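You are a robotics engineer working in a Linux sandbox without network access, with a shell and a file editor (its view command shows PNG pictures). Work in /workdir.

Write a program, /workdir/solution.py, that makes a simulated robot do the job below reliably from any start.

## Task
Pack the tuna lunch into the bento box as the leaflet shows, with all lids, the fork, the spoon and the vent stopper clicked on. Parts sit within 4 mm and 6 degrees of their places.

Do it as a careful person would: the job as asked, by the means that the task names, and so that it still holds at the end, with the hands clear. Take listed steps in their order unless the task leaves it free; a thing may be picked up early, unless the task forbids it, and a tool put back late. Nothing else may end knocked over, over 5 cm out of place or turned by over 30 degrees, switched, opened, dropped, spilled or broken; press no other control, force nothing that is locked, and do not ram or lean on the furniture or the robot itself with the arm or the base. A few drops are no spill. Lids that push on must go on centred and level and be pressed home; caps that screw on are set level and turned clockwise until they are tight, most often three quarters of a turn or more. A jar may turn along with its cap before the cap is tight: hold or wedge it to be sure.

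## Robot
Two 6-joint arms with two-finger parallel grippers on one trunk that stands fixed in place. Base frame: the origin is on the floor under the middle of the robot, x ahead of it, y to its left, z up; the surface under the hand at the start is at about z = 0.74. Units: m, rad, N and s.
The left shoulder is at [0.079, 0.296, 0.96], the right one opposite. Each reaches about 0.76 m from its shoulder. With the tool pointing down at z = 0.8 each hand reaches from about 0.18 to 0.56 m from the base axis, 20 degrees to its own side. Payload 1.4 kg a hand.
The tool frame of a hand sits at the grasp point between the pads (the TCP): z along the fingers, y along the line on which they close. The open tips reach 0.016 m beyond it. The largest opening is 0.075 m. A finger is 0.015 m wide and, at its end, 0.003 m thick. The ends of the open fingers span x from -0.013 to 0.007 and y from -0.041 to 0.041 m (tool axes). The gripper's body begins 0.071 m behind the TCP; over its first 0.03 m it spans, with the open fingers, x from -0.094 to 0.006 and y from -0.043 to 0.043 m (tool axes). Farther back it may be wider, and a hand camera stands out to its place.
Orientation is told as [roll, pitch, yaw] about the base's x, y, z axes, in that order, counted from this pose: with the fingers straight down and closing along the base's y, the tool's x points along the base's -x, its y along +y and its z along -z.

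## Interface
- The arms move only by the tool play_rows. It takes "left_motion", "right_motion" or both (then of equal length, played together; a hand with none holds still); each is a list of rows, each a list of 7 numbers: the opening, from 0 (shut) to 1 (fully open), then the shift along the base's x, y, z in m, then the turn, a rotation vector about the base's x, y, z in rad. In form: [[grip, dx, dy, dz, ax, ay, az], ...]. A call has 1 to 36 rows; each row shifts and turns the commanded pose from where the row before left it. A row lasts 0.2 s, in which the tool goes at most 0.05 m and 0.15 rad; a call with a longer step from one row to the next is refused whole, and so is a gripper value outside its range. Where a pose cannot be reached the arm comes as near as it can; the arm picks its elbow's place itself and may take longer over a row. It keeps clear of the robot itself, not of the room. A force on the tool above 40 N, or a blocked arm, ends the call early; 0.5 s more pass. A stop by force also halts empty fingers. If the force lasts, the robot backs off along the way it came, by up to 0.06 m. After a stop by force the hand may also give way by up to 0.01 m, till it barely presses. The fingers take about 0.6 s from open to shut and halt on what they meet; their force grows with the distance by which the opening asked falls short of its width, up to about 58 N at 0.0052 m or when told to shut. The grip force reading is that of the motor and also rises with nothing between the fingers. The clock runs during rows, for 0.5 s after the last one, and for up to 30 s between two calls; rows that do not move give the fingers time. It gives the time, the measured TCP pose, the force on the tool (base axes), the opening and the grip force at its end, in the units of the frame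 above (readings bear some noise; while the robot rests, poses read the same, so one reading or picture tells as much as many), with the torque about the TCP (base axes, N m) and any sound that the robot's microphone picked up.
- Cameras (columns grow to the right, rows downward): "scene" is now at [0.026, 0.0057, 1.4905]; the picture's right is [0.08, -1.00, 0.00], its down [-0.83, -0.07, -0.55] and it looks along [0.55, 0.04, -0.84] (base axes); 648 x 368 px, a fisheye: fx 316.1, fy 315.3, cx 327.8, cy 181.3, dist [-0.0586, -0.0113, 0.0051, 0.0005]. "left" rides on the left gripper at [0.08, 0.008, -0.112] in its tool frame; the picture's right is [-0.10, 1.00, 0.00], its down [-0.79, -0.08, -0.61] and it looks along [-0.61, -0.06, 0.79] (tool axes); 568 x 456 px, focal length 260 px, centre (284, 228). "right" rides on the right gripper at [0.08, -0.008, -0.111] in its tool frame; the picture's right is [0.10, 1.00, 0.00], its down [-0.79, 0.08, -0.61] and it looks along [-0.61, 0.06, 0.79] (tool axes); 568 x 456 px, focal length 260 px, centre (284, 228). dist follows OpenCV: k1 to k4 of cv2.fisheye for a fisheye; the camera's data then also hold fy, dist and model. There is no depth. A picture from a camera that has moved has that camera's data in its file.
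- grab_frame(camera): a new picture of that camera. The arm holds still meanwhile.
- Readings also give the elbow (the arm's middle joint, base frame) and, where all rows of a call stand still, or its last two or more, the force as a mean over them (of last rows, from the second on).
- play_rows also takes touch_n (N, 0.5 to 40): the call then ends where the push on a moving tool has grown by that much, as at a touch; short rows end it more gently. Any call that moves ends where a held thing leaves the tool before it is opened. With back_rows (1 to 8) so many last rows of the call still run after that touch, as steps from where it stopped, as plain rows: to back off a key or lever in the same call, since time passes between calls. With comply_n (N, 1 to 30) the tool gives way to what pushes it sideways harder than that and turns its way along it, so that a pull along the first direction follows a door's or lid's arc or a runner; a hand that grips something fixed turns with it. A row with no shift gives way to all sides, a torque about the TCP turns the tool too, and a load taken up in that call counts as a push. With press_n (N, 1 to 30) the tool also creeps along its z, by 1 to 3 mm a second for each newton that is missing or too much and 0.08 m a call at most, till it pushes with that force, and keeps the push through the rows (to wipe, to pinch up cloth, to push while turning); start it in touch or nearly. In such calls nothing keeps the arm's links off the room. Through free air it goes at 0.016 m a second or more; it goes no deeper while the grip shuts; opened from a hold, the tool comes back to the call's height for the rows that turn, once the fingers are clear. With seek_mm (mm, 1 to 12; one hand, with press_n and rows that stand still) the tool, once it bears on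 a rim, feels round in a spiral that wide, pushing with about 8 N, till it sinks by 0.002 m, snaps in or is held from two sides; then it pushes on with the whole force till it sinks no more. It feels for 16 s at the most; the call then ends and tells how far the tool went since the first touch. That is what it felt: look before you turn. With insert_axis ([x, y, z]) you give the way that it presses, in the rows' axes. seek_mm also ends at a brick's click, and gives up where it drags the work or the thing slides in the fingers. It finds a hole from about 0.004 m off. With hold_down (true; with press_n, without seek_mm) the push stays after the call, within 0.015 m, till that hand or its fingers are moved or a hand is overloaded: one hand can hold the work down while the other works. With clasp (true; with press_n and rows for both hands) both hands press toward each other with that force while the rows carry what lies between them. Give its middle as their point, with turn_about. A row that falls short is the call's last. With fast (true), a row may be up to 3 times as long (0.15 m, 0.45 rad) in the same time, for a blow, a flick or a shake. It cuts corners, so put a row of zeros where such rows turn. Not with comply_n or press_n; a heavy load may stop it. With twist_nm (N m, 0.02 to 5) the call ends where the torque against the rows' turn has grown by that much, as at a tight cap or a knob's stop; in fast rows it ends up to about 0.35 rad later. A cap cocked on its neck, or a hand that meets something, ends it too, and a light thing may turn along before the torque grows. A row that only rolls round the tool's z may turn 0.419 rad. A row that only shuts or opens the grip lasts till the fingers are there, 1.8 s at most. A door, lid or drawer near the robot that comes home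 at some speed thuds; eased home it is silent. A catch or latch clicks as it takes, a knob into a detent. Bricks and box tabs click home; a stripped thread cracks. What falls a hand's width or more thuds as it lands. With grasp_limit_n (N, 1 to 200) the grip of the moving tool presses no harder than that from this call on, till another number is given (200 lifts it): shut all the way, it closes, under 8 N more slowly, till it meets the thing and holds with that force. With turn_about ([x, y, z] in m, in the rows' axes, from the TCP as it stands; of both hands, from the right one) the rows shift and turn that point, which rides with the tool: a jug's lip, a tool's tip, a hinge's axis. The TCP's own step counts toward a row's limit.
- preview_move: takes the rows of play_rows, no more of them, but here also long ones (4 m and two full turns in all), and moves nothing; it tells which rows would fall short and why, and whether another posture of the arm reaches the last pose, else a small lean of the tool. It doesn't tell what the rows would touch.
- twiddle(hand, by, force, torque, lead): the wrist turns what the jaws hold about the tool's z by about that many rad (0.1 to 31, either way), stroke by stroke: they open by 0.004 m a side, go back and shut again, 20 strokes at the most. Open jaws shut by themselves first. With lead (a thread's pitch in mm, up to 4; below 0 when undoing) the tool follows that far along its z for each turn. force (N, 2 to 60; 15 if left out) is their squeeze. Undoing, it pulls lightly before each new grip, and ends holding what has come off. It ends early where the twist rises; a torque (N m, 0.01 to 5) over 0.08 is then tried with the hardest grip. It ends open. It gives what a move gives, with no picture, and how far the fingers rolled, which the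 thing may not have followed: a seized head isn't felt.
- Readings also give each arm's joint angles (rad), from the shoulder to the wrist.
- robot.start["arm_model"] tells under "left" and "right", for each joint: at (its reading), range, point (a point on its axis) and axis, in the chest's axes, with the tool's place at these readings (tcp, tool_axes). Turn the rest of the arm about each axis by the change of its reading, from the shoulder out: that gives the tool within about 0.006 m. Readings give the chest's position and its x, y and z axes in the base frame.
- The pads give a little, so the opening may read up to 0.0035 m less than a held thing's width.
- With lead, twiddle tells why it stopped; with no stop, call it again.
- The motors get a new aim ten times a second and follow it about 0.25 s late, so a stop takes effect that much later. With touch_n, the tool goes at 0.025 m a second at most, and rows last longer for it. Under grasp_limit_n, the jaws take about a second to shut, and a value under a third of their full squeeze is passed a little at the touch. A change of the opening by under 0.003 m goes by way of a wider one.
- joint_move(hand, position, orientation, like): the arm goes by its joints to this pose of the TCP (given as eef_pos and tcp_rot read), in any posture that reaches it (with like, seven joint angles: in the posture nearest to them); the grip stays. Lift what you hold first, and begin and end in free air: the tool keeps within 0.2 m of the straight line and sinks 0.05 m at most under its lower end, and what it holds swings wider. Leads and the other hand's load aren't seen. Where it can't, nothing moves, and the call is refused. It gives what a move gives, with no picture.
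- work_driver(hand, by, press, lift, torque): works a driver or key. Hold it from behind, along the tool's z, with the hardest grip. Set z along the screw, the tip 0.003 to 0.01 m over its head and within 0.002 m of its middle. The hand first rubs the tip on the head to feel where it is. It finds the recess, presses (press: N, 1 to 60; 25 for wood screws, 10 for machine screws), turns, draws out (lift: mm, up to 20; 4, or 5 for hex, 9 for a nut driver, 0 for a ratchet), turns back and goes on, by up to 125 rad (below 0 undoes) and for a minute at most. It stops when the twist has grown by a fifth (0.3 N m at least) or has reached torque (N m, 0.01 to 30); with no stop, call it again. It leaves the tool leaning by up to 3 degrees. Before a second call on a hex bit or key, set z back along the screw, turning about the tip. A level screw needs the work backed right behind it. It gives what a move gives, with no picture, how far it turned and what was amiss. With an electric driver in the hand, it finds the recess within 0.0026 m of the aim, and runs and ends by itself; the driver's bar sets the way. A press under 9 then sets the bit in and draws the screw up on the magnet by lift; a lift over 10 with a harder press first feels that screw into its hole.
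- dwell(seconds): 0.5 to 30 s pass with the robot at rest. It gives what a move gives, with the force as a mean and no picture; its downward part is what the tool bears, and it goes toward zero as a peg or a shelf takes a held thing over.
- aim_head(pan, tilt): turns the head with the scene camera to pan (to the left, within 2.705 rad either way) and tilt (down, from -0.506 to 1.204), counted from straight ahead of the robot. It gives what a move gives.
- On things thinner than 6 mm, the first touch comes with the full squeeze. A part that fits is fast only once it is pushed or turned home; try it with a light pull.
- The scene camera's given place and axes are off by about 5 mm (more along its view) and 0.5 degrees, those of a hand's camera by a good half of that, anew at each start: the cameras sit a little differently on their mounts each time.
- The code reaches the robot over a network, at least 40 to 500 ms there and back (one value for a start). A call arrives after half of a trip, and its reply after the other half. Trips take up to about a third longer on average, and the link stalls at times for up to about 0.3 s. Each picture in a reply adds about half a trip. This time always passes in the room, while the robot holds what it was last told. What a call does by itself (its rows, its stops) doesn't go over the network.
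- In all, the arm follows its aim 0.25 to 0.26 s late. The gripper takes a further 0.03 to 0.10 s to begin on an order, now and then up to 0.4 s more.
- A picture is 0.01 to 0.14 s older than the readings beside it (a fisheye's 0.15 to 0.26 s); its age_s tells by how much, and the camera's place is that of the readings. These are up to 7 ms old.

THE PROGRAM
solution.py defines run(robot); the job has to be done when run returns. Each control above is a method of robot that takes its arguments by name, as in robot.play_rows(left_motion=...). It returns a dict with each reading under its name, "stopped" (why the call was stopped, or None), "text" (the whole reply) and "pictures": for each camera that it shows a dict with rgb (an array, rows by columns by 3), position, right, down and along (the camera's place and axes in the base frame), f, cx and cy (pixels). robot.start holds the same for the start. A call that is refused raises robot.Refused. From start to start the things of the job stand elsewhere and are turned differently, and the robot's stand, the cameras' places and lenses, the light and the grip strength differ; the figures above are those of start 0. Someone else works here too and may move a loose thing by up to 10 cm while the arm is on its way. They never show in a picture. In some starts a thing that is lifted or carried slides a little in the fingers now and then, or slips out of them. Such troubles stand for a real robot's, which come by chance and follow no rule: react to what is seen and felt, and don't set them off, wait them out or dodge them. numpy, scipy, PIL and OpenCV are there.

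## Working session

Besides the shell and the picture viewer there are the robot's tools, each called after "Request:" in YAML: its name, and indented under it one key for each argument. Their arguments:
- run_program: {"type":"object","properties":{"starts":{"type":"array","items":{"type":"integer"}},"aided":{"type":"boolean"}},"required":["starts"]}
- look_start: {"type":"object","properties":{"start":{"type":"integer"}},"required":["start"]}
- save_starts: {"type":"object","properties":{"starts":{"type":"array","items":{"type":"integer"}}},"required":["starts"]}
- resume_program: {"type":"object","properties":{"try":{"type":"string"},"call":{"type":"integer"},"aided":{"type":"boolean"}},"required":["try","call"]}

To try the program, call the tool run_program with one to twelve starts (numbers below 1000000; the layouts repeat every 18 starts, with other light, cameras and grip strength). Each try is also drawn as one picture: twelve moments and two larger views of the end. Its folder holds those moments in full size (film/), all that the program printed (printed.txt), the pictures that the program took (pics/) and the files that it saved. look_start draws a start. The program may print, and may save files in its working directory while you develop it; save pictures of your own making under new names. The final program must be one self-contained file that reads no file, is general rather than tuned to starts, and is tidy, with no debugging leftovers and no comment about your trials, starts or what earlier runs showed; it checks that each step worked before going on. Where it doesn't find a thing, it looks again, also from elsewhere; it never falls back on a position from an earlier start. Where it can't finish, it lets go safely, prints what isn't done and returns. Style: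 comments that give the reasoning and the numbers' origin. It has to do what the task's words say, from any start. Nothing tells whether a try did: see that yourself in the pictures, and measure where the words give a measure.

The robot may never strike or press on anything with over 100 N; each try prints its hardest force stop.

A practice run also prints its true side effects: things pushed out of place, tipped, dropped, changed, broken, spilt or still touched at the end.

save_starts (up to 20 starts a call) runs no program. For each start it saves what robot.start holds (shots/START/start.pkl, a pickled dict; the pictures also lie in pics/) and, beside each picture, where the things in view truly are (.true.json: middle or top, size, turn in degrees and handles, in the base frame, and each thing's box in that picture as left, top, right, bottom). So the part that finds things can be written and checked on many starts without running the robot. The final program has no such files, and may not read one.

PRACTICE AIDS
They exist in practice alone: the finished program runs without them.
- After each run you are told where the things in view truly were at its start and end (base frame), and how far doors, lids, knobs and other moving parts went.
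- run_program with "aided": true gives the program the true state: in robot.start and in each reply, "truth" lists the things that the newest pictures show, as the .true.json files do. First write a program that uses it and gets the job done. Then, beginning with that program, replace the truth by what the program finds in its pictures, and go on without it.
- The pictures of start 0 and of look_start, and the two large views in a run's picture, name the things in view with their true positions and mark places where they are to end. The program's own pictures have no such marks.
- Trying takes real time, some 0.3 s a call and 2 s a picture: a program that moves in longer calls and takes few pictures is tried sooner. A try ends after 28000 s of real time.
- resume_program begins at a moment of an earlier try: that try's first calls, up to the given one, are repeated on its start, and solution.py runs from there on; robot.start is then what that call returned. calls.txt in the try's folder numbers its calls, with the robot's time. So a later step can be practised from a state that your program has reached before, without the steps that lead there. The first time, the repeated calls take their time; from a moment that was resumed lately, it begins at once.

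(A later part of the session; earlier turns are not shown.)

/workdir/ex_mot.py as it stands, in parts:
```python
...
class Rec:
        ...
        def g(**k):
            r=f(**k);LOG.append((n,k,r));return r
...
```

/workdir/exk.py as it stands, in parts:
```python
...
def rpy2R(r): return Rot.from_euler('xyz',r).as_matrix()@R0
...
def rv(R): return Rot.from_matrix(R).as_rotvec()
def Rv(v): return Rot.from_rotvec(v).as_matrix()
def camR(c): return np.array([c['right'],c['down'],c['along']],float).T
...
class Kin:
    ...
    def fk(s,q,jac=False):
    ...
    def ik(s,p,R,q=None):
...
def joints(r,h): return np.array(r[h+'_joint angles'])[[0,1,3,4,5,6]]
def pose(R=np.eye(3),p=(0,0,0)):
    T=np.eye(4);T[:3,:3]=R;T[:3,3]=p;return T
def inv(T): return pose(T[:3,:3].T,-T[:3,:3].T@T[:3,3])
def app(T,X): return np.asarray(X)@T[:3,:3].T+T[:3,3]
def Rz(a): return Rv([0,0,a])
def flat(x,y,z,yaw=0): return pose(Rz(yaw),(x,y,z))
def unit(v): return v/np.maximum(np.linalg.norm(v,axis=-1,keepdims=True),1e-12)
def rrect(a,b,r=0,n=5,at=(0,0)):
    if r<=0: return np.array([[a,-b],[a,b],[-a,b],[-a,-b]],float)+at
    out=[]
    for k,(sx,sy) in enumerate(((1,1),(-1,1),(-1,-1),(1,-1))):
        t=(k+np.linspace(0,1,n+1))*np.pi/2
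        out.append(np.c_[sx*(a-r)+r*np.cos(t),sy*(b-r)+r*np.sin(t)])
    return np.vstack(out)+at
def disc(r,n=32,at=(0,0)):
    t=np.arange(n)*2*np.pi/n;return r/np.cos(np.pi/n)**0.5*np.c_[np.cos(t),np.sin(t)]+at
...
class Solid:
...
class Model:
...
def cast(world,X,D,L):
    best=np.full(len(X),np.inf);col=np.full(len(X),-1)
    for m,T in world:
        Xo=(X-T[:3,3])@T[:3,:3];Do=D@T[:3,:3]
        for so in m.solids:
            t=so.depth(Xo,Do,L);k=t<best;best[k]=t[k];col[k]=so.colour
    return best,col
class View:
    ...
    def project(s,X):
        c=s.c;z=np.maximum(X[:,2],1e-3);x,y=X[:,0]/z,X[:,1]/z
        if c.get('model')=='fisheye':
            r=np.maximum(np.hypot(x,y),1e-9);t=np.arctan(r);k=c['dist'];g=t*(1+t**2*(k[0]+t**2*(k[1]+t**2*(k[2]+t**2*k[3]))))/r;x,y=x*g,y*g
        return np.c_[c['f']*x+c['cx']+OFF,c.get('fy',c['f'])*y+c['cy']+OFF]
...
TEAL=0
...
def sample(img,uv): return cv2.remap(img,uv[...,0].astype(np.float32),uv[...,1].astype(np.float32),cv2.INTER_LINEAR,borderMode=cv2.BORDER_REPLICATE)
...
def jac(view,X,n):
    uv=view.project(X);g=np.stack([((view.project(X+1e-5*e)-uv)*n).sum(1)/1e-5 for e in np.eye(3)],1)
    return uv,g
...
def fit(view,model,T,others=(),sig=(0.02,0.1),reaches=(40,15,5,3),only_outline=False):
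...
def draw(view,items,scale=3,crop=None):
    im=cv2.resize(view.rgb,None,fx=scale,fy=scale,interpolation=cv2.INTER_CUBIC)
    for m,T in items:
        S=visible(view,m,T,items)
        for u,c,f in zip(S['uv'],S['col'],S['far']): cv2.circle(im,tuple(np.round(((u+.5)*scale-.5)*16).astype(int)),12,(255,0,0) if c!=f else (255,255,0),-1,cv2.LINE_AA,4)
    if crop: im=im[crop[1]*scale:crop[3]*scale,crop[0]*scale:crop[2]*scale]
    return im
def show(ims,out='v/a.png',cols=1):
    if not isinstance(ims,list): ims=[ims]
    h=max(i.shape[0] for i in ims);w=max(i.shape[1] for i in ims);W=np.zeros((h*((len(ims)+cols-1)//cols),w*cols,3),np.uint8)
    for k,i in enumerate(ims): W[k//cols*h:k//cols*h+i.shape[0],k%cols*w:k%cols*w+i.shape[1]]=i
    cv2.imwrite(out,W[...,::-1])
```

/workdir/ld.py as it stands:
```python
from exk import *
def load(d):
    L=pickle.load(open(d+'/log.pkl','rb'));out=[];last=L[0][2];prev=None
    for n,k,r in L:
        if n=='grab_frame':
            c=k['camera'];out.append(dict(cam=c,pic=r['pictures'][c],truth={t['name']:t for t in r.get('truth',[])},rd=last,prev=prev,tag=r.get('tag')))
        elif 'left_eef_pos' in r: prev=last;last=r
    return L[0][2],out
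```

View /workdir/v/a.png

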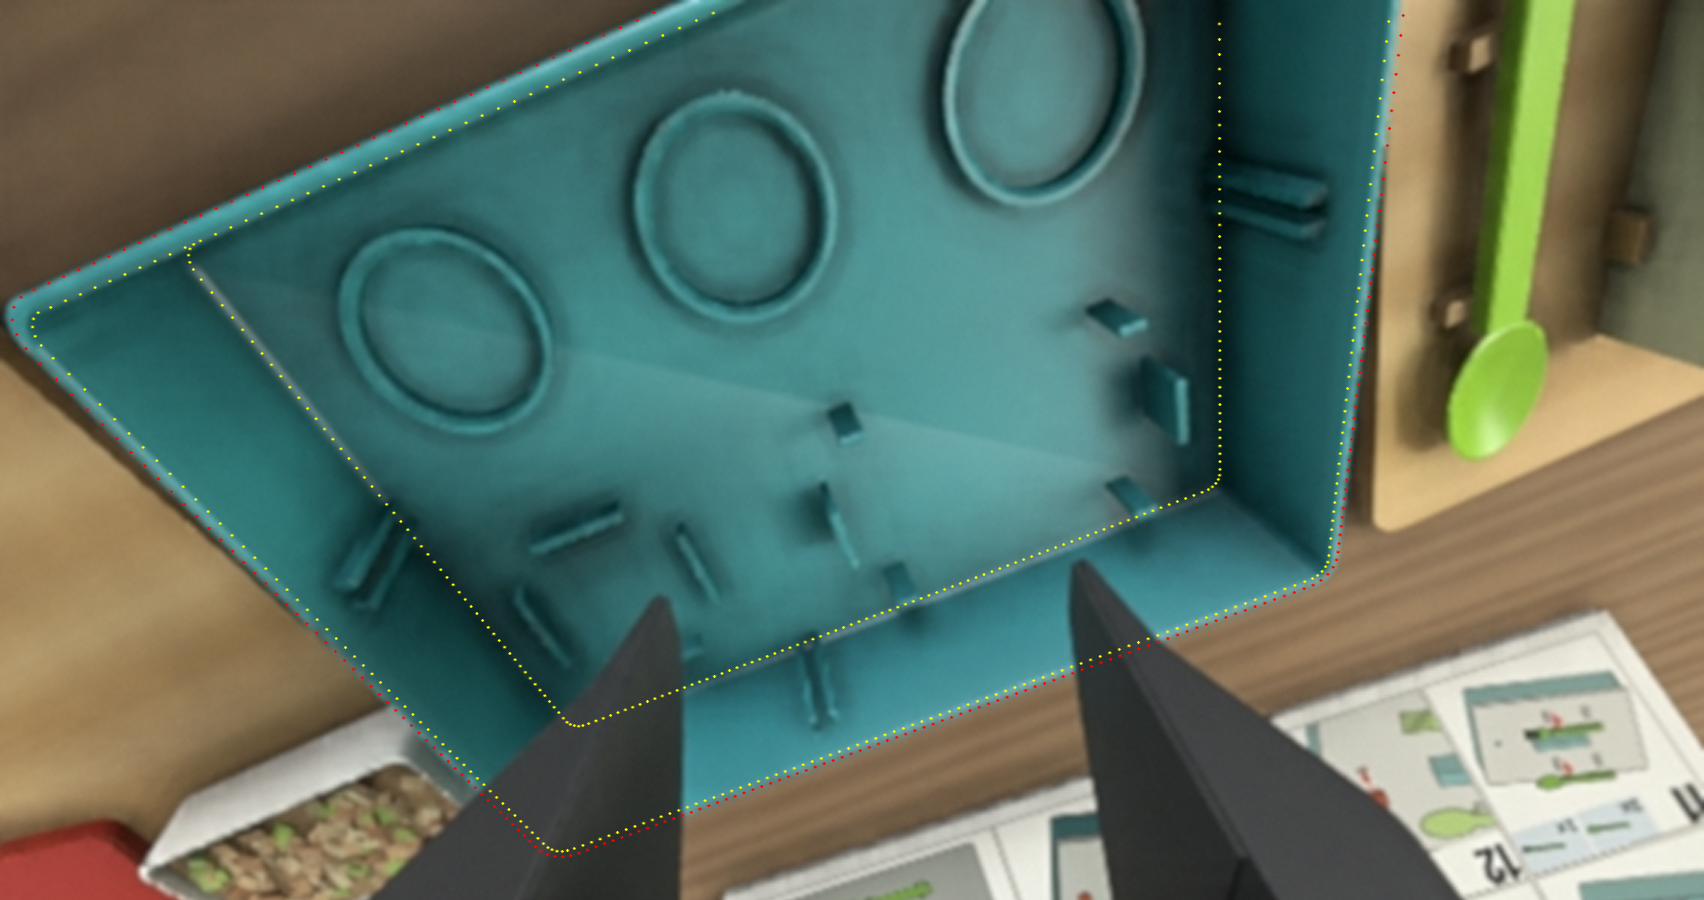

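```bash
cd /workdir; cat > ortho.py <<'E'
from ld import *
def ortho(views,o,u,v,nu,nv,res,world=None,nrm=None,minc=0.3):
    """views: list of (View, T object in camera). plane o+u*i*res+v*j*res"""
    I,J=np.meshgrid(np.arange(nu),np.arange(nv));X=(np.array(o)+I[...,None]*res*np.array(u)+J[...,None]*res*np.array(v)).reshape(-1,3)
    acc=np.zeros((nv,nu,3));W=np.zeros((nv,nu))
    for vw,T in views:
        Xc=app(T,X);uv=vw.project(Xc).reshape(nv,nu,2);im=cv2.remap(vw.rgb.astype(np.float32),uv[...,0].astype(np.float32),uv[...,1].astype(np.float32),cv2.INTER_CUBIC)
        ok=(uv[...,0]>1)&(uv[...,0]<vw.w-2)&(uv[...,1]>1)&(uv[...,1]<vw.h-2)&(Xc[:,2].reshape(nv,nu)>0.02)
        if not hasattr(vw,'gm'):
            h=cv2.cvtColor(vw.img/255,cv2.COLOR_RGB2HSV);g=((h[...,1]<0.3)&(h[...,2]<0.45));g[:170]=0;g[320:]=1;vw.gm=cv2.dilate(g.astype(np.uint8),np.ones((7,7))).astype(np.float32)
        ok&=sample(vw.gm,uv)<0.5
        D=unit(-Xc);d=np.linalg.norm(Xc,axis=1)
        w=ok/d.reshape(nv,nu)**4
        if nrm is not None: w=w*((D@(T[:3,:3]@nrm))>minc).reshape(nv,nu)
        if world:
            Xs=Xc.reshape(nv,nu,3)[::6,::6];sh=Xs.shape[:2];Xs=Xs.reshape(-1,3)
            vis=np.isinf(cast([(world,T)],Xs+unit(-Xs)*0.003,unit(-Xs),np.linalg.norm(Xs,axis=1))[0]).reshape(sh).astype(np.uint8)
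            w=w*cv2.resize(cv2.erode(vis,np.ones((3,3))),(nu,nv))
        acc+=im*w[...,None];W+=w
    return np.clip(acc/np.maximum(W,1e-9)[...,None],0,255)
def grid(im,x0,y0,res,sy=-1,every=10,gain=1.0):
    im=np.clip(im*gain,0,255).astype(np.uint8).copy();h,w=im.shape[:2];r=res*1000
    for x in range(int(np.ceil(x0*1000/every))*every,int(x0*1000+w*r),every):
        i=int(round((x-x0*1000)/r));im[::4,min(i,w-1)]=(255,255,0);cv2.putText(im,str(x),(i+1,10),0,0.35,(255,255,255))
    ys=sorted((y0*1000,y0*1000+sy*h*r))
    for y in range(int(np.ceil(ys[0]/every))*every,int(ys[1]),every):
        j=int(round(sy*(y-y0*1000)/r));im[min(j,h-1),::4]=(255,255,0);cv2.putText(im,str(y),(0,j-1),0,0.35,(255,255,255))
    return im
E
cat > t2.py <<'E'
from ortho import *
def mk(r=.008,bev=.0005,h=0.062): return Model([Solid(rrect(.128,.088,r),0,h,TEAL,bev,rrect(.125,.085,r-.003),0.003)])
C=pickle.load(open('cams0.pkl','rb'));V=[]
for st in (3,13,15):
    s,P=load(f'runs/004_start{st}')
    for p,c in zip(P,C[st]):
        b=p['truth']['bento box'];B=flat(*b['centre'][:2],0.74,np.radians(b['yaw']));V.append((View(p['pic']),inv(c)@B))
import exk
for kw in (dict(),dict(r=.006),dict(r=.010),dict(bev=0),dict(bev=.001),dict(bev=.0015),dict(h=0.061)):
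    M=mk(**kw);Fs=[fit(v,M,T,reaches=(4,3),only_outline=True) for v,T in V[::4]]
    print(kw,np.mean([F['score'] for F in Fs]).round(4),np.mean([np.sqrt((F['w']*F['r']**2).sum()/F['w'].sum()) for F in Fs]).round(4))
for k1 in (-0.04,-0.02,-0.01,0.01,0.02):
    def proj(s,X,k1=k1):
        c=s.c;z=np.maximum(X[:,2],1e-3);x,y=X[:,0]/z,X[:,1]/z;g=1+k1*np.minimum(x*x+y*y,4)
        return np.c_[c['f']*x*g+c['cx']-.5,c['f']*y*g+c['cy']-.5]
    View.project=proj;M=mk();Fs=[fit(v,M,T,reaches=(5,3),only_outline=True) for v,T in V[::4]]
    print(k1,np.array([np.sqrt((F['w']*F['r']**2).sum()/F['w'].sum()) for F in Fs]).reshape(6,-1).mean(1).round(3))
E
python3 t2.py
```

```text
{} 0.5843 0.1967
{'r': 0.006} 0.5887 0.1956
{'r': 0.01} 0.5817 0.195
{'bev': 0} 0.5877 0.1942
{'bev': 0.001} 0.5849 0.1962
{'bev': 0.0015} 0.5891 0.1949
{'h': 0.061} 0.5877 0.1958
-0.04 [0.209 0.234 0.221 0.209 0.205 0.22 ]
-0.02 [0.193 0.226 0.212 0.185 0.192 0.2  ]
-0.01 [0.176 0.227 0.203 0.199 0.189 0.198]
0.01 [0.162 0.224 0.201 0.193 0.21  0.197]
0.02 [0.181 0.219 0.22  0.199 0.212 0.21 ]
```

```bash
cd /workdir; cat > t2.py <<'E'
from ortho import *
M=Model([Solid(rrect(.128,.088,.007),0,.062,TEAL,0.0005,rrect(.125,.085,.004),0.003)])
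C=pickle.load(open('cams0.pkl','rb'));V=[]
for st in (3,15):
    s,P=load(f'runs/004_start{st}')
    for p,c in zip(P,C[st]):
        b=p['truth']['bento box'];B=flat(*b['centre'][:2],0.74,np.radians(b['yaw']));v=View(p['pic']);F=fit(v,M,inv(c)@B,reaches=(5,3,3))
        if F['score']>0.33: V.append((v,F['T']))
print(len(V))
res=0.0003
ims=[grid(ortho(V,(-.132,.092,z),(1,0,0),(0,-1,0),880,614,res,M),-.132,.092,res,gain=1.5) for z in (0.003,0.008,0.013,0.022)]
show(ims,cols=2)
E
python3 t2.py
```

```text
9
```

View /workdir/v/a.png

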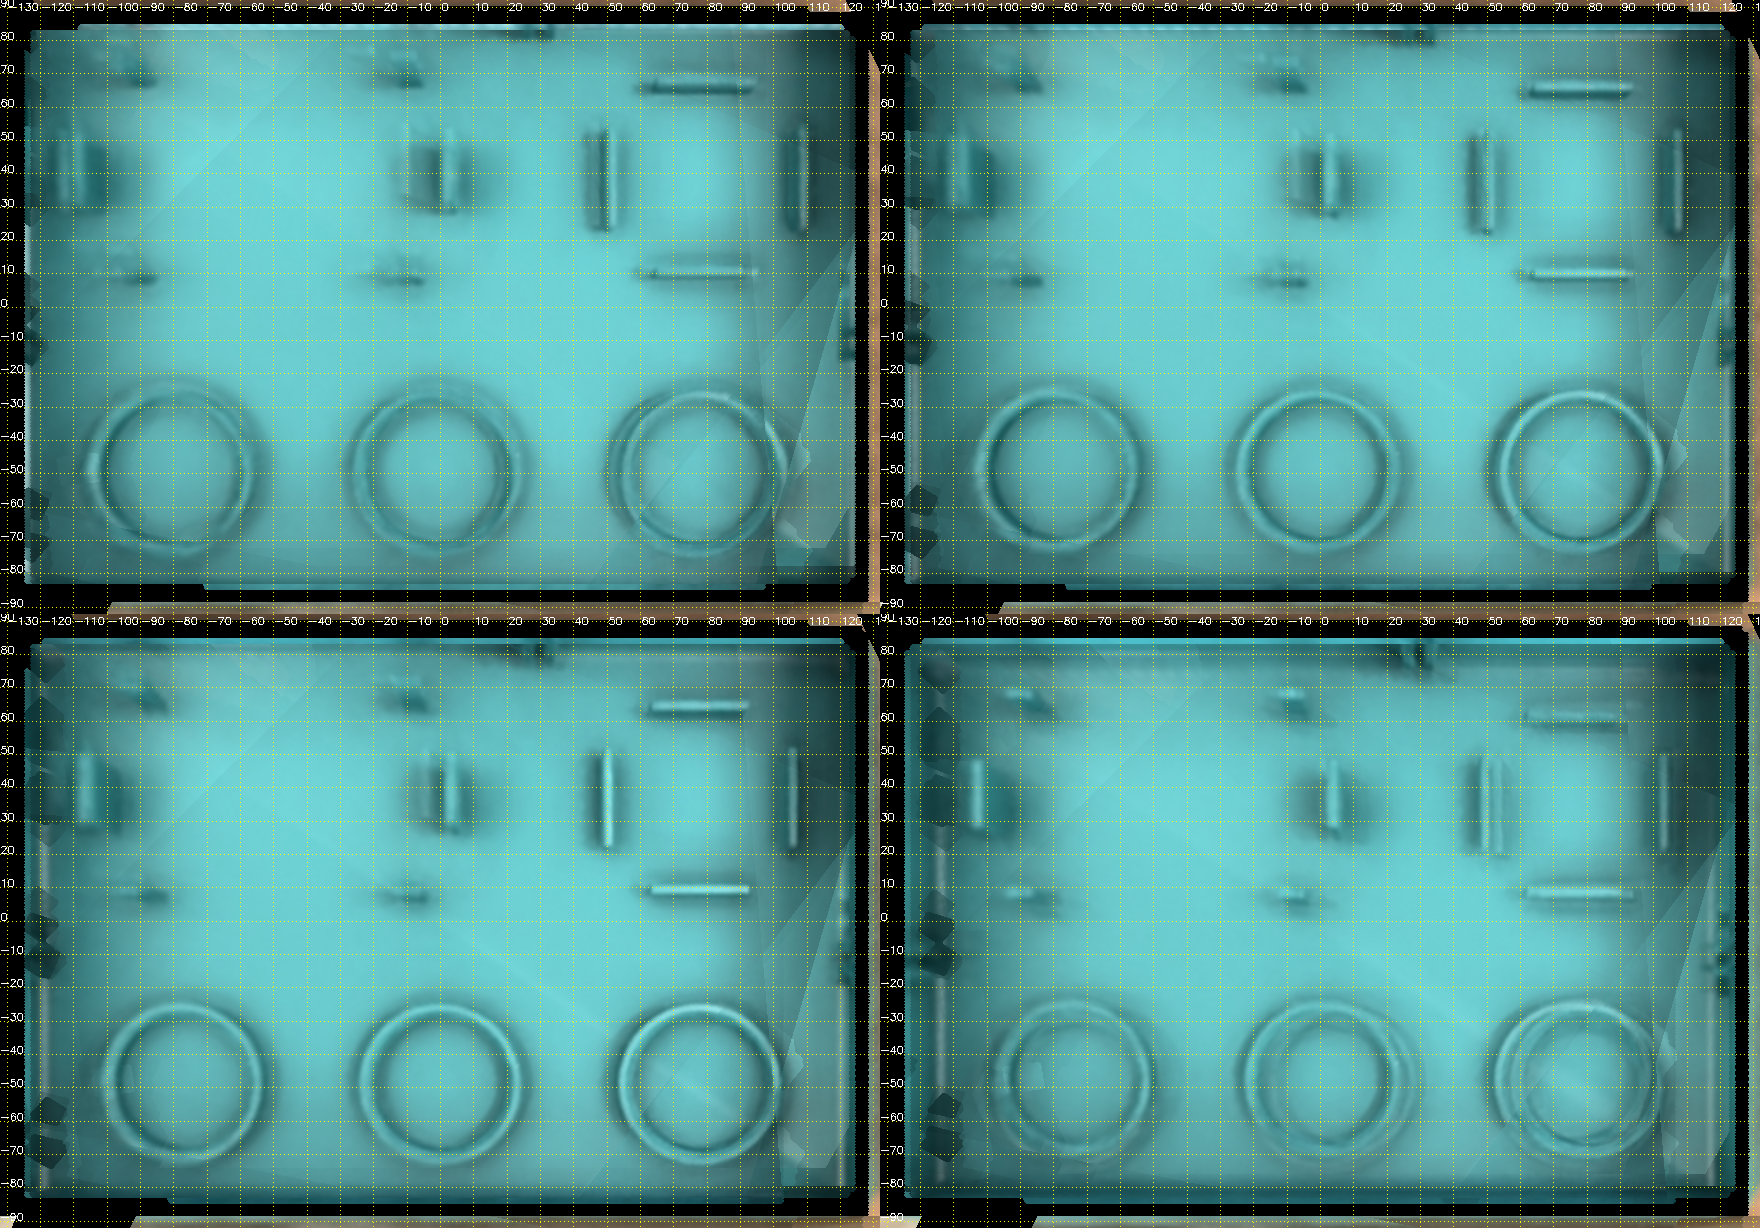

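```bash
cd /workdir; cat >> ortho.py <<'E'
def points_of(model,T,k):
    E=model.E[k];R=T[:3,:3];P=app(T,E[:,:3]);t=E[:,3:6]@R.T;n1=E[:,6:9]@R.T;n2=E[:,9:12]@R.T;kind=E[:,12];bev=E[:,13:14]
    D=unit(-P);sil=((n1*D).sum(1)>0)!=((n2*D).sum(1)>0)
    m=unit(np.cross(t,D));m*=np.sign((m*(n1+n2)).sum(1))[:,None]
    return P+np.where((kind==0)[:,None],bev*(np.where(sil[:,None],m,unit(n1+n2))-n1-n2),0)
def optimise(mk,par,V,free,its=3,reaches=(3,),sig=(0.01,0.05),others=None,prior=1.0):
    """par in mm; V list of [view,T] updated in place"""
    par=dict(par)
    for it in range(its):
        M=mk(par);Ms=[]
        for k in free:
            for d in (0.01,-0.01):
                m=mk({**par,k:par[k]+d})
                if len(m.E)==len(M.E): break
            Ms.append((m,d))
        A=np.eye(len(free))/prior**2*50;b=np.zeros(len(free));sc=[];rs=[]
        for e in V:
            v=e[0];F=fit(v,M,e[1],reaches=reaches,sig=sig,others=e[2] if len(e)>2 else ())
            if F is None: continue
            e[1]=T=F['T'];S=F['S'];X=points_of(M,T,S['k']);uv,g=jac(v,X,S['n']);J=np.c_[g,np.cross(X-X.mean(0),g)]
            K=np.stack([((v.project(points_of(m,T,S['k']))-uv)*S['n']).sum(1)/d for m,d in Ms],1);w=F['w'];r=F['r']
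            H=(J.T*w)@J+np.diag(np.repeat(1/np.array(sig)**2,3));C=(J.T*w)@K
            A+=(K.T*w)@K-C.T@np.linalg.solve(H,C);b+=(K.T*w)@r-C.T@np.linalg.solve(H,(J.T*w)@r);sc.append(F['score']);rs.append(np.sqrt((w*r*r).sum()/w.sum()))
        x=np.linalg.solve(A,b)
        for k,d in zip(free,x): par[k]+=d
    print('score %.3f rms %.3f'%(np.mean(sc),np.mean(rs)),{k:round(float(par[k]),2) for k in free})
    return par
E
cat > t3.py <<'E'
from ortho import *
def mk(p):
    p={k:v/1000 for k,v in p.items()};g=lambda *k:[p[x] for x in k]
    S=[Solid(rrect(.128,p['b'],p['r']),0,p['h'],TEAL,p['bev'],rrect(.128-p['wall'],p['b']-p['wall'],p['ri']),p['fl'])]
    for x in (p['x1'],p['x2'],p['x3']): S.append(Solid(disc(p['ro'],at=(x,p['ry'])),p['fl'],p['rh'],TEAL,0,disc(p['rin'],at=(x,p['ry'])),p['fl']))
    for s in (-1,1):
        S.append(Solid(rrect(p['ct'],p['cl'],at=(p['cx']+s*p['cd'],p['cy'])),p['fl'],p['ch'],TEAL))
        S.append(Solid(rrect(p['cl'],p['ct'],at=(p['cx'],p['cy']+s*p['cd'])),p['fl'],p['ch'],TEAL))
        S.append(Solid(rrect(p['it'],p['il'],at=(p['ix']+s*p['idx'],p['iy'])),p['fl'],p['ih'],TEAL))
        for u in (-1,1): S.append(Solid(rrect(p['pl'],p['it'],at=(p['ix']+s*p['px'],p['iy']+u*p['idy'])),p['fl'],p['ih'],TEAL))
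    return Model(S)
par=dict(b=88,r=7,h=62,bev=.5,wall=3,ri=4,fl=3,x1=-77.5,x2=0,x3=77.5,ry=-49,ro=24.2,rin=21.7,rh=12,ct=1.1,cl=15,cx=78,cy=37,cd=27.7,ch=12,it=1.1,il=10,ix=-50,iy=38,idx=53,idy=30,ih=22,pl=4,px=40)
if __name__=='__main__':
    C=pickle.load(open('cams0.pkl','rb'));V=[]
    for st in (3,13,15):
        s,P=load(f'runs/004_start{st}')
        for p,c in zip(P,C[st]):
            b=p['truth']['bento box'];B=flat(*b['centre'][:2],0.74,np.radians(b['yaw']));V.append([View(p['pic']),inv(c)@B])
    for k in range(3): par=optimise(mk,par,V,list(par),its=2,reaches=(4,3))
    pickle.dump((par,[e[1] for e in V]),open('box1.pkl','wb'))
    res=0.0002;M=mk(par);ims=[]
    for d in (0.123,0.119): 
        ims.append(grid(ortho(V,(d,-.04,.064),(0,1,0),(0,0,-1),300,320,res,None,np.array([-1,0,0]),0.45),-.04,.064,res,gain=2))
        ims.append(grid(ortho(V,(-d,-.04,.064),(0,1,0),(0,0,-1),300,320,res,None,np.array([1,0,0]),0.45),-.04,.064,res,gain=2))
        ims.append(grid(ortho(V,(0,d-.04,.064),(1,0,0),(0,0,-1),300,320,res,None,np.array([0,-1,0]),0.45),0,.064,res,gain=2))
    show(ims,cols=3)
E
time python3 t3.py
```

```text
score 0.206 rms 0.314 {'b': 87.98, 'r': 6.68, 'h': 61.75, 'bev': 0.64, 'wall': 2.99, 'ri': 4.0, 'fl': 2.77, 'x1': -77.62, 'x2': -0.01, 'x3': 77.6, 'ry': -48.98, 'ro': 24.15, 'rin': 21.61, 'rh': 11.87, 'ct': 1.12, 'cl': 14.91, 'cx': 78.0, 'cy': 37.04, 'cd': 27.67, 'ch': 12.05, 'it': 1.02, 'il': 9.98, 'ix': -49.83, 'iy': 37.91, 'idx': 53.0, 'idy': 29.89, 'ih': 21.99, 'pl': 4.02, 'px': 40.14}
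score 0.209 rms 0.312 {'b': 87.97, 'r': 6.43, 'h': 61.47, 'bev': 0.74, 'wall': 3.0, 'ri': 3.98, 'fl': 2.56, 'x1': -77.71, 'x2': -0.02, 'x3': 77.66, 'ry': -48.98, 'ro': 24.14, 'rin': 21.54, 'rh': 11.69, 'ct': 1.16, 'cl': 14.83, 'cx': 77.97, 'cy': 37.04, 'cd': 27.63, 'ch': 12.09, 'it': 0.94, 'il': 9.95, 'ix': -49.64, 'iy': 37.8, 'idx': 52.98, 'idy': 29.77, 'ih': 22.02, 'pl': 4.03, 'px': 40.27}
score 0.211 rms 0.310 {'b': 87.96, 'r': 6.27, 'h': 61.21, 'bev': 0.79, 'wall': 3.0, 'ri': 3.97, 'fl': 2.35, 'x1': -77.77, 'x2': -0.04, 'x3': 77.7, 'ry': -48.97, 'ro': 24.14, 'rin': 21.49, 'rh': 11.48, 'ct': 1.2, 'cl': 14.77, 'cx': 77.93, 'cy': 37.04, 'cd': 27.6, 'ch': 12.08, 'it': 0.88, 'il': 9.9, 'ix': -49.45, 'iy': 37.7, 'idx': 52.96, 'idy': 29.67, 'ih': 22.08, 'pl': 4.03, 'px': 40.38}
real	1m13.693s
user	2m12.403s
sys	0m1.448s
```

View /workdir/v/a.png

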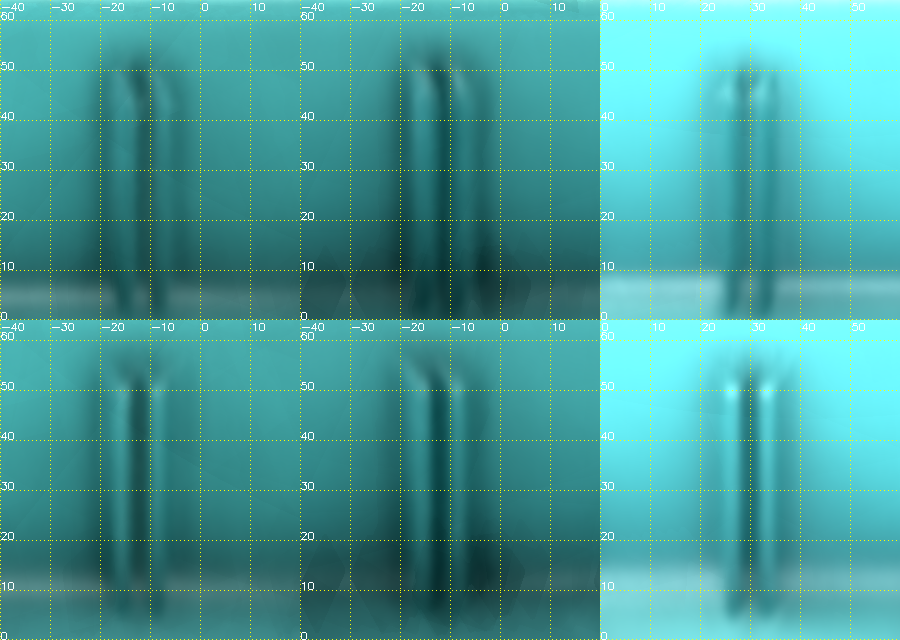

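```bash
cd /workdir; export OMP_NUM_THREADS=1 OPENBLAS_NUM_THREADS=1; sed -i 's#A=np.eye(len(free))/prior\*\*2\*50#A=np.eye(len(free))/prior**2*2#' ortho.py; cat > t3b.py <<'E'
from t3 import *
mk0=mk
def mk(p):
    S=mk0(p).solids;p={k:v/1000 for k,v in p.items()}
    for u in (-1,1):
        for s in (-1,1): S.append(Solid(rrect(p['rd']/2,p['rt'],at=(s*(.125-p['rd']/2),p['sy']+u*p['sg'])),p['fl'],p['sh'],TEAL))
        S.append(Solid(rrect(p['rt'],p['rd']/2,at=(p['sx']+u*p['sg'],.085-p['rd']/2)),p['fl'],p['sh'],TEAL))
    return Model(S)
if __name__=='__main__':
    par,Ts=pickle.load(open('box1.pkl','rb'));par.update(rd=6,rt=1.3,sy=-12,sx=29,sg=3.6,sh=50,h=62,b=88,wall=3)
    V=[]
    for st in (3,13,15): V+=[[View(p['pic'])] for p in load(f'runs/004_start{st}')[1]]
    for e,T in zip(V,Ts): e.append(T)
    for k in range(3): par=optimise(mk,par,V,[k for k in par if k not in('h','b')],its=2,reaches=(4,3))
    pickle.dump((par,[e[1] for e in V]),open('box2.pkl','wb'))
    show([draw(V[i][0],[(mk(par),V[i][1])],3,(60,0,568,230)) for i in (14,54)])
E
time python3 t3b.py
```

```text
score 0.204 rms 0.317 {'r': 6.17, 'bev': 0.94, 'wall': 3.05, 'ri': 3.94, 'fl': 2.59, 'x1': -77.84, 'x2': -0.06, 'x3': 77.74, 'ry': -48.95, 'ro': 24.14, 'rin': 21.44, 'rh': 11.68, 'ct': 1.25, 'cl': 14.72, 'cx': 77.91, 'cy': 37.07, 'cd': 27.58, 'ch': 12.47, 'it': 0.84, 'il': 9.87, 'ix': -49.2, 'iy': 37.61, 'idx': 52.91, 'idy': 29.58, 'ih': 22.46, 'pl': 3.98, 'px': 40.43, 'rd': 5.92, 'rt': 1.4, 'sy': -11.99, 'sx': 29.26, 'sg': 3.54, 'sh': 49.78}
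score 0.210 rms 0.313 {'r': 6.15, 'bev': 1.06, 'wall': 3.09, 'ri': 3.9, 'fl': 2.75, 'x1': -77.88, 'x2': -0.08, 'x3': 77.76, 'ry': -48.94, 'ro': 24.15, 'rin': 21.41, 'rh': 11.81, 'ct': 1.29, 'cl': 14.69, 'cx': 77.89, 'cy': 37.07, 'cd': 27.56, 'ch': 12.7, 'it': 0.81, 'il': 9.86, 'ix': -48.94, 'iy': 37.53, 'idx': 52.85, 'idy': 29.51, 'ih': 22.83, 'pl': 3.93, 'px': 40.44, 'rd': 5.86, 'rt': 1.46, 'sy': -12.0, 'sx': 29.5, 'sg': 3.52, 'sh': 49.57}
score 0.213 rms 0.310 {'r': 6.16, 'bev': 1.13, 'wall': 3.12, 'ri': 3.91, 'fl': 2.9, 'x1': -77.9, 'x2': -0.08, 'x3': 77.77, 'ry': -48.94, 'ro': 24.16, 'rin': 21.38, 'rh': 11.91, 'ct': 1.31, 'cl': 14.66, 'cx': 77.88, 'cy': 37.05, 'cd': 27.54, 'ch': 12.88, 'it': 0.79, 'il': 9.86, 'ix': -48.7, 'iy': 37.44, 'idx': 52.77, 'idy': 29.44, 'ih': 23.2, 'pl': 3.89, 'px': 40.38, 'rd': 5.82, 'rt': 1.5, 'sy': -12.01, 'sx': 29.67, 'sg': 3.51, 'sh': 49.4}
real	1m20.045s
user	1m18.837s
sys	0m1.370s
```

View /workdir/v/a.png

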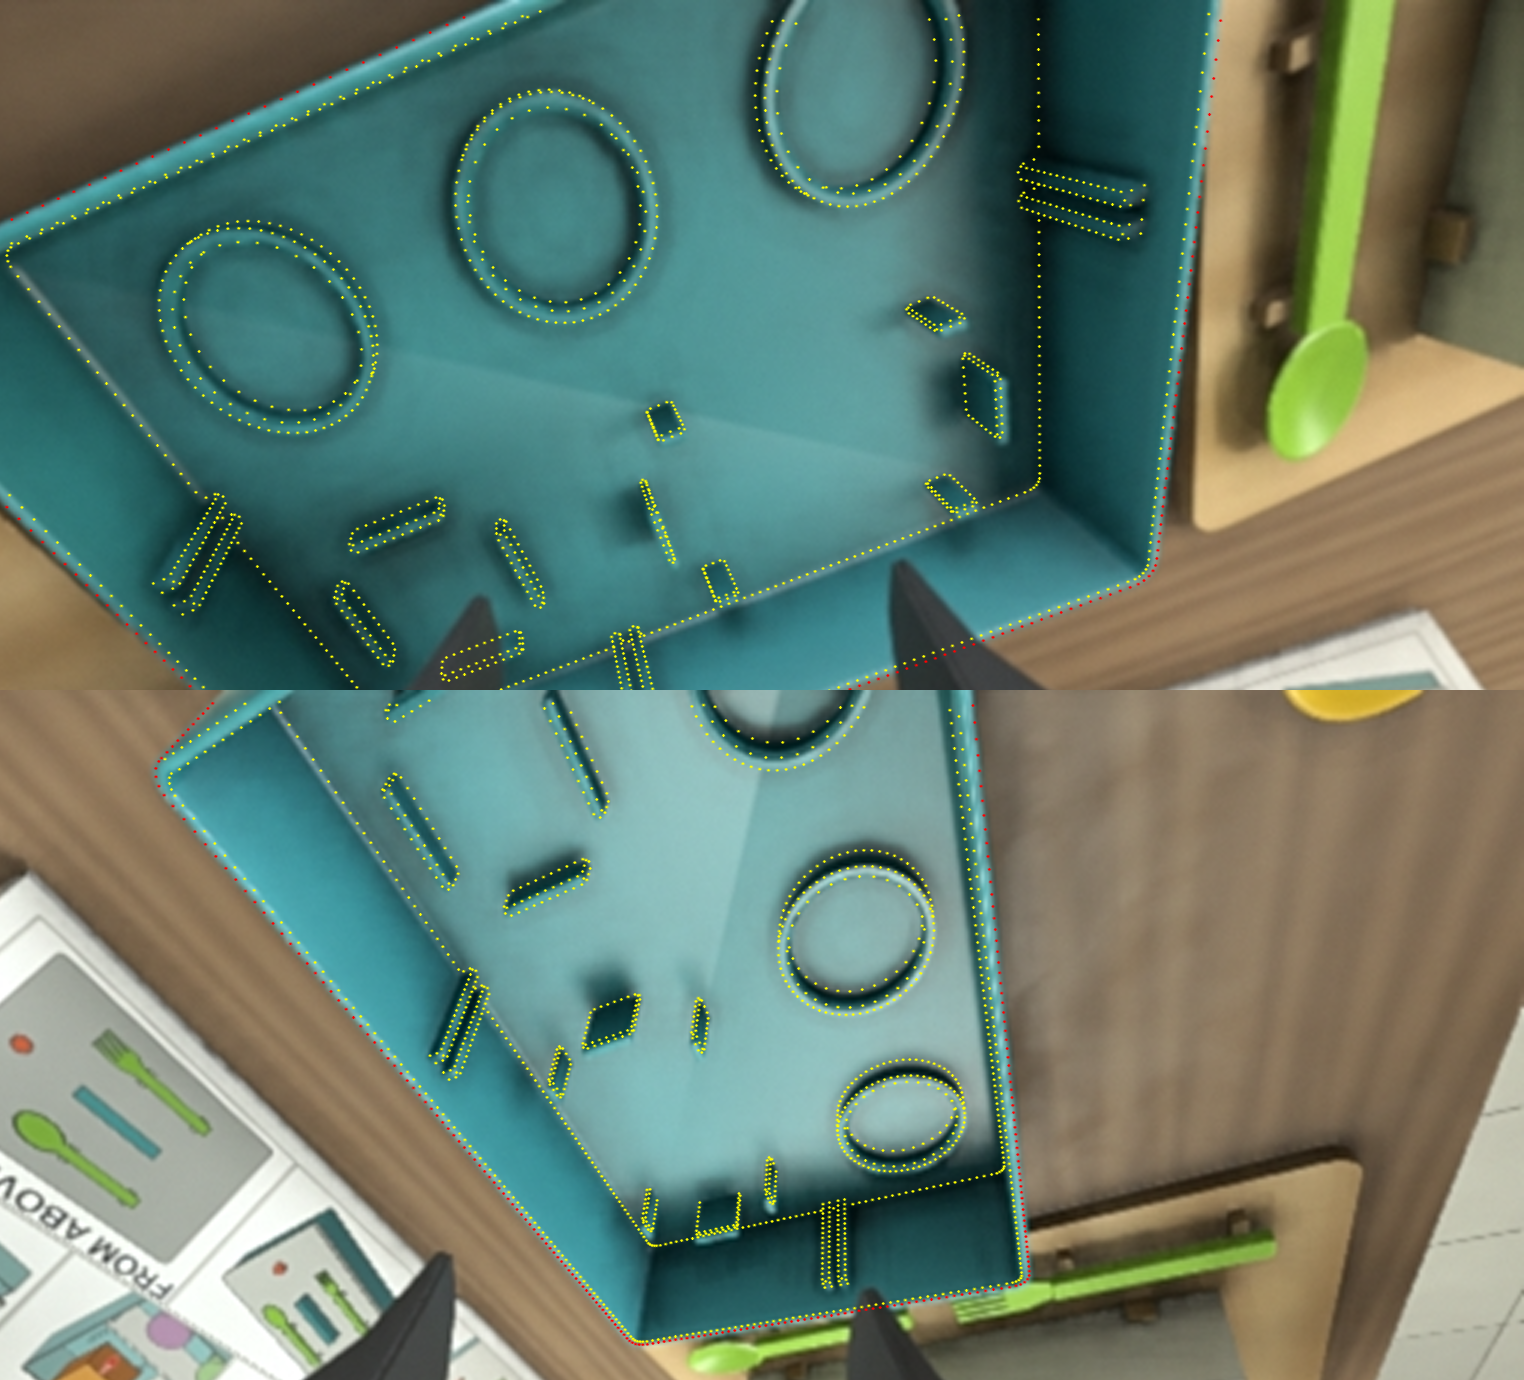

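```bash
cd /workdir; export OMP_NUM_THREADS=1 OPENBLAS_NUM_THREADS=1; cat > t3c.py <<'E'
from t3b import *
par,Ts=pickle.load(open('box2.pkl','rb'));par.update(r=6,ri=3,bev=1.2,wall=3,fl=3,x1=-78,x2=0,x3=78,ry=-49,ro=24,rin=21.5,rh=13,ch=13,ct=1.2,cd=27.7,cx=78,cy=37,cl=15,ix=-48,iy=37,it=1.2,idx=52.7,idy=29.7,ih=25,sx=30,sh=49,rt=1.5,sg=3.5,rd=6)
V=[]
for st in (3,13,15): V+=[[View(p['pic'])] for p in load(f'runs/004_start{st}')[1]]
for e,T in zip(V,Ts): e.append(T)
for k in range(2): par=optimise(mk,par,V,[k for k in par if k not in('h','b')],its=2,reaches=(4,3))
pickle.dump((par,[e[1] for e in V]),open('box3.pkl','wb'))
E
python3 t3c.py; cat > t4.py <<'E'
from ld import *
from scipy.optimize import least_squares
np.set_printoptions(linewidth=200,suppress=True,precision=2)
par,Ts=pickle.load(open('box3.pkl','rb'));i0=0
D={}
for st in (3,13,15):
    s,P=load(f'runs/004_start{st}');Tb=Ts[i0:i0+len(P)];i0+=len(P)
    for h in ('left','right'):
        K=Kin(s,h);rows=[]
        for p,T in zip(P,Tb):
            if p['cam']!=h: continue
            tool=pose(rpy2R(p['rd'][h+'_tcp_rot']),p['rd'][h+'_eef_pos']);cam=pose(camR(p['pic']),p['pic']['position'])
            b=p['truth']['bento box'];q=joints(p['rd'],h);q2=K.ik(tool[:3,3],tool[:3,:3],q)
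            rows.append(dict(q=q if q2 is None else q2,dq=q-joints(p['prev'],h),M=inv(tool)@cam,C=inv(T),B=flat(*b['centre'][:2],0.74,np.radians(b['yaw']))))
        D[st,h]=(K,rows)
pickle.dump(D,open('kin.pkl','wb'))
for (st,h),(K,rows) in D.items():
    M=np.mean([r['M'] for r in rows],0);u,_,v=np.linalg.svd(M[:3,:3]);M[:3,:3]=u@v
    if st==3: print(h,M.round(4).tolist(),np.std([r['M'][:3,3] for r in rows],0)*1000)
    def res(x):
        out=[]
        for r in rows:
            p,R=K.fk(r['q']+x[:6]);C=pose(R,p)@M@pose(Rv(x[9:12]),x[6:9]);O=r['B']@pose(Rz(x[14]),(x[12],x[13],x[15]))@r['C']
            E=inv(pose(R,p))@O@inv(C)@pose(R,p);out+=[*(E[:3,3]*1000),*(np.degrees(rv(E[:3,:3]))*3)]
        return np.r_[out,x[6:9]/0.003,x[9:12]/0.005,x[12:14]/0.0003,x[14]/0.005,x[15]/0.0003]
    S=least_squares(res,np.zeros(16),loss='soft_l1');r=S.fun[:6*len(rows)].reshape(-1,6)/[1,1,1,3,3,3]
    print(st,h,'dq',np.degrees(S.x[:6]),'cam',S.x[6:9]*1000,np.degrees(S.x[9:12]),'res',r.std(0))
E
python3 t4.py
```

```text
score 0.213 rms 0.312 {'r': 6.05, 'bev': 1.12, 'wall': 3.04, 'ri': 3.24, 'fl': 3.18, 'x1': -77.93, 'x2': 0.0, 'x3': 77.9, 'ry': -49.01, 'ro': 24.1, 'rin': 21.45, 'rh': 12.72, 'ct': 1.26, 'cl': 14.84, 'cx': 77.96, 'cy': 36.99, 'cd': 27.62, 'ch': 13.14, 'it': 1.15, 'il': 9.76, 'ix': -47.97, 'iy': 37.03, 'idx': 52.55, 'idy': 29.55, 'ih': 25.3, 'pl': 3.79, 'px': 40.16, 'rd': 5.92, 'rt': 1.51, 'sy': -12.02, 'sx': 29.97, 'sg': 3.51, 'sh': 49.04}
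score 0.218 rms 0.306 {'r': 6.12, 'bev': 1.15, 'wall': 3.1, 'ri': 3.42, 'fl': 3.34, 'x1': -77.87, 'x2': -0.0, 'x3': 77.83, 'ry': -49.0, 'ro': 24.13, 'rin': 21.4, 'rh': 12.54, 'ct': 1.3, 'cl': 14.74, 'cx': 77.92, 'cy': 36.96, 'cd': 27.56, 'ch': 13.22, 'it': 1.12, 'il': 9.69, 'ix': -47.93, 'iy': 37.04, 'idx': 52.42, 'idy': 29.42, 'ih': 25.55, 'pl': 3.74, 'px': 40.04, 'rd': 5.89, 'rt': 1.52, 'sy': -12.01, 'sx': 29.95, 'sg': 3.52, 'sh': 49.02}
left [[-0.0971, -0.787, -0.6093, 0.0804], [0.9953, -0.0773, -0.0589, 0.0074], [-0.0008, -0.6122, 0.7907, -0.1124], [0.0, 0.0, 0.0, 1.0]] [0.7  0.47 0.24]
3 left dq [-0.24  0.24  0.39 -0.5  -0.32 -0.83] cam [-1.04  1.84 -0.31] [-0.13 -0.44 -0.19] res [2.27 1.6  0.92 0.4  0.55 0.2 ]
right [[0.0977, -0.7867, -0.6095, 0.0793], [0.9952, 0.077, 0.0602, -0.0073], [-0.0004, -0.6125, 0.7905, -0.1126], [0.0, 0.0, 0.0, 1.0]] [0.78 0.72 0.22]
3 right dq [ 0.69  0.01  0.75 -2.43  0.15 -3.  ] cam [ 1.41  0.9  -0.04] [-0.03  0.17  0.09] res [1.18 1.43 1.03 0.4  0.32 0.19]
13 left dq [ 0.3   0.48  0.93 -1.87 -0.18 -1.27] cam [-0.1   3.1   1.34] [-0.27 -0.21 -0.14] res [1.54 1.15 1.66 0.41 0.39 0.25]
13 right dq [ 0.   -1.7   2.77 -4.81 -0.43  4.96] cam [-0.9  -0.55  1.02] [-0.1  -0.24 -0.15] res [2.97 1.95 2.9  0.52 1.07 0.16]
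15 left dq [ 1.04 -0.5   0.96 -3.39  2.73  2.31] cam [-1.44 -2.26 -2.12] [-0.04 -0.09 -0.05] res [6.7  5.36 3.4  1.05 1.32 0.21]
15 right dq [-0.97  1.34 -0.92  1.43  0.03 -0.57] cam [-0.82  0.92 -2.97] [-0.02 -0.02 -0.  ] res [4.22 2.69 2.07 0.75 1.07 0.27]
```

```bash
cd /workdir; export OMP_NUM_THREADS=1 OPENBLAS_NUM_THREADS=1; python3 -c "import matplotlib" ; cat > t5.py <<'E'
from ld import *
np.set_printoptions(linewidth=200,suppress=True,precision=2)
D=pickle.load(open('kin.pkl','rb'))
MM={}
for h in ('left','right'):
    Ms=[]
    for st in range(18):
        s=pickle.load(open(f'shots/{st}/start.pkl','rb'));c=s['pictures'][h]
        Ms.append(inv(pose(rpy2R(s[h+'_tcp_rot']),s[h+'_eef_pos']))@pose(camR(c),c['position']))
    M=np.mean(Ms,0);u,_,v=np.linalg.svd(M[:3,:3]);M[:3,:3]=u@v;MM[h]=M;print(h,M.round(4).tolist(),np.std(Ms,0)[:3,3]*1000,[pickle.load(open(f'shots/{st}/start.pkl','rb'))['pictures'][h]['f'] for st in range(6)])
for (st,h),(K,rows) in D.items():
    for r in rows:
        p,R=K.fk(r['q']);t=pose(R,p)@r['M']@inv(MM[h]);r['q']=K.ik(t[:3,3],t[:3,:3],r['q']) if K.ik(t[:3,3],t[:3,:3],r['q']) is not None else r['q']
pickle.dump((D,MM),open('kin2.pkl','wb'))
im=np.full((6*150,12*140,3),255,np.uint8)
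for a,((st,h),(K,rows)) in enumerate(D.items()):
    E=[]
    for r in rows:
        t=r['B']@r['C']@inv(MM[h]);p,R,J,_=K.fk(r['q'],True);e=np.r_[t[:3,3]-p,rv(t[:3,:3]@R.T)];E.append(np.r_[e[:3]*1000,np.degrees(R.T@e[3:])]);r['e']=e
        W=np.diag([1,1,1,.3,.3,.3]);r['d']=np.degrees(np.linalg.solve((W@J).T@(W@J)+1e-4*np.eye(6),(W@J).T@W@e))
    E=np.array(E);print(st,h,'tcp err',E.mean(0),E.std(0))
    for j in range(6):
        d=np.array([r['d'][j] for r in rows]);q=np.array([r['q'][j] for r in rows])
        for r,x,y in zip(rows,q,d):
            cv2.circle(im,(int(j*280+140+(x-q.mean())/np.ptp(q)*200),int(a*150+75-(y-d.mean())*20)),3,(255,0,0) if r['dq'][j]>0 else (0,0,255),-1)
        cv2.rectangle(im,(j*280,a*150),(j*280+280,a*150+150),(0,0,0));cv2.putText(im,f'{st}{h[0]} j{j+1} m{d.mean():.1f} q{q.min():.1f}..{q.max():.1f}',(j*280+3,a*150+12),0,0.45,(0,0,0))
show(im)
E
python3 t5.py
```

```text
left [[-0.0969, -0.7871, -0.6092, 0.0801], [0.9953, -0.0765, -0.0594, 0.0078], [0.0001, -0.6121, 0.7908, -0.1122], [0.0, 0.0, 0.0, 1.0]] [0.73 0.57 0.17] [260.3, 260.3, 260.3, 260.3, 260.3, 260.3]
right [[0.0978, -0.7871, -0.609, 0.0801], [0.9952, 0.0773, 0.0599, -0.0078], [-0.0001, -0.612, 0.7909, -0.1126], [0.0, 0.0, 0.0, 1.0]] [0.65 0.8  0.2 ] [260.3, 260.3, 260.3, 260.3, 260.3, 260.3]
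3 left tcp err [ 1.18 -0.65 -1.58  0.52 -0.01  0.11] [2.9  1.31 1.42 0.52 0.56 0.19]
3 right tcp err [ 0.34  7.43 -1.89 -0.18 -0.96 -2.96] [1.78 1.31 1.59 1.29 0.72 0.47]
13 left tcp err [-0.22 -5.5  -5.67  0.22 -0.53 -0.26] [2.45 2.83 2.74 0.56 0.48 0.32]
13 right tcp err [-3.35  7.47 -0.87 -0.11 -2.22  4.73] [2.73 3.01 3.3  2.84 2.01 0.8 ]
15 left tcp err [-5.1  -7.13 -0.42 -0.5  -2.13 -1.54] [7.86 4.33 3.47 2.96 2.55 0.71]
15 right tcp err [ 2.11 -7.33 -3.12  0.49  0.74  0.29] [4.21 3.38 2.62 1.71 1.15 0.45]Traceback (most recent call last):
  File "<string>", line 1, in <module>
    import matplotlib
ModuleNotFoundError: No module named 'matplotlib'
```

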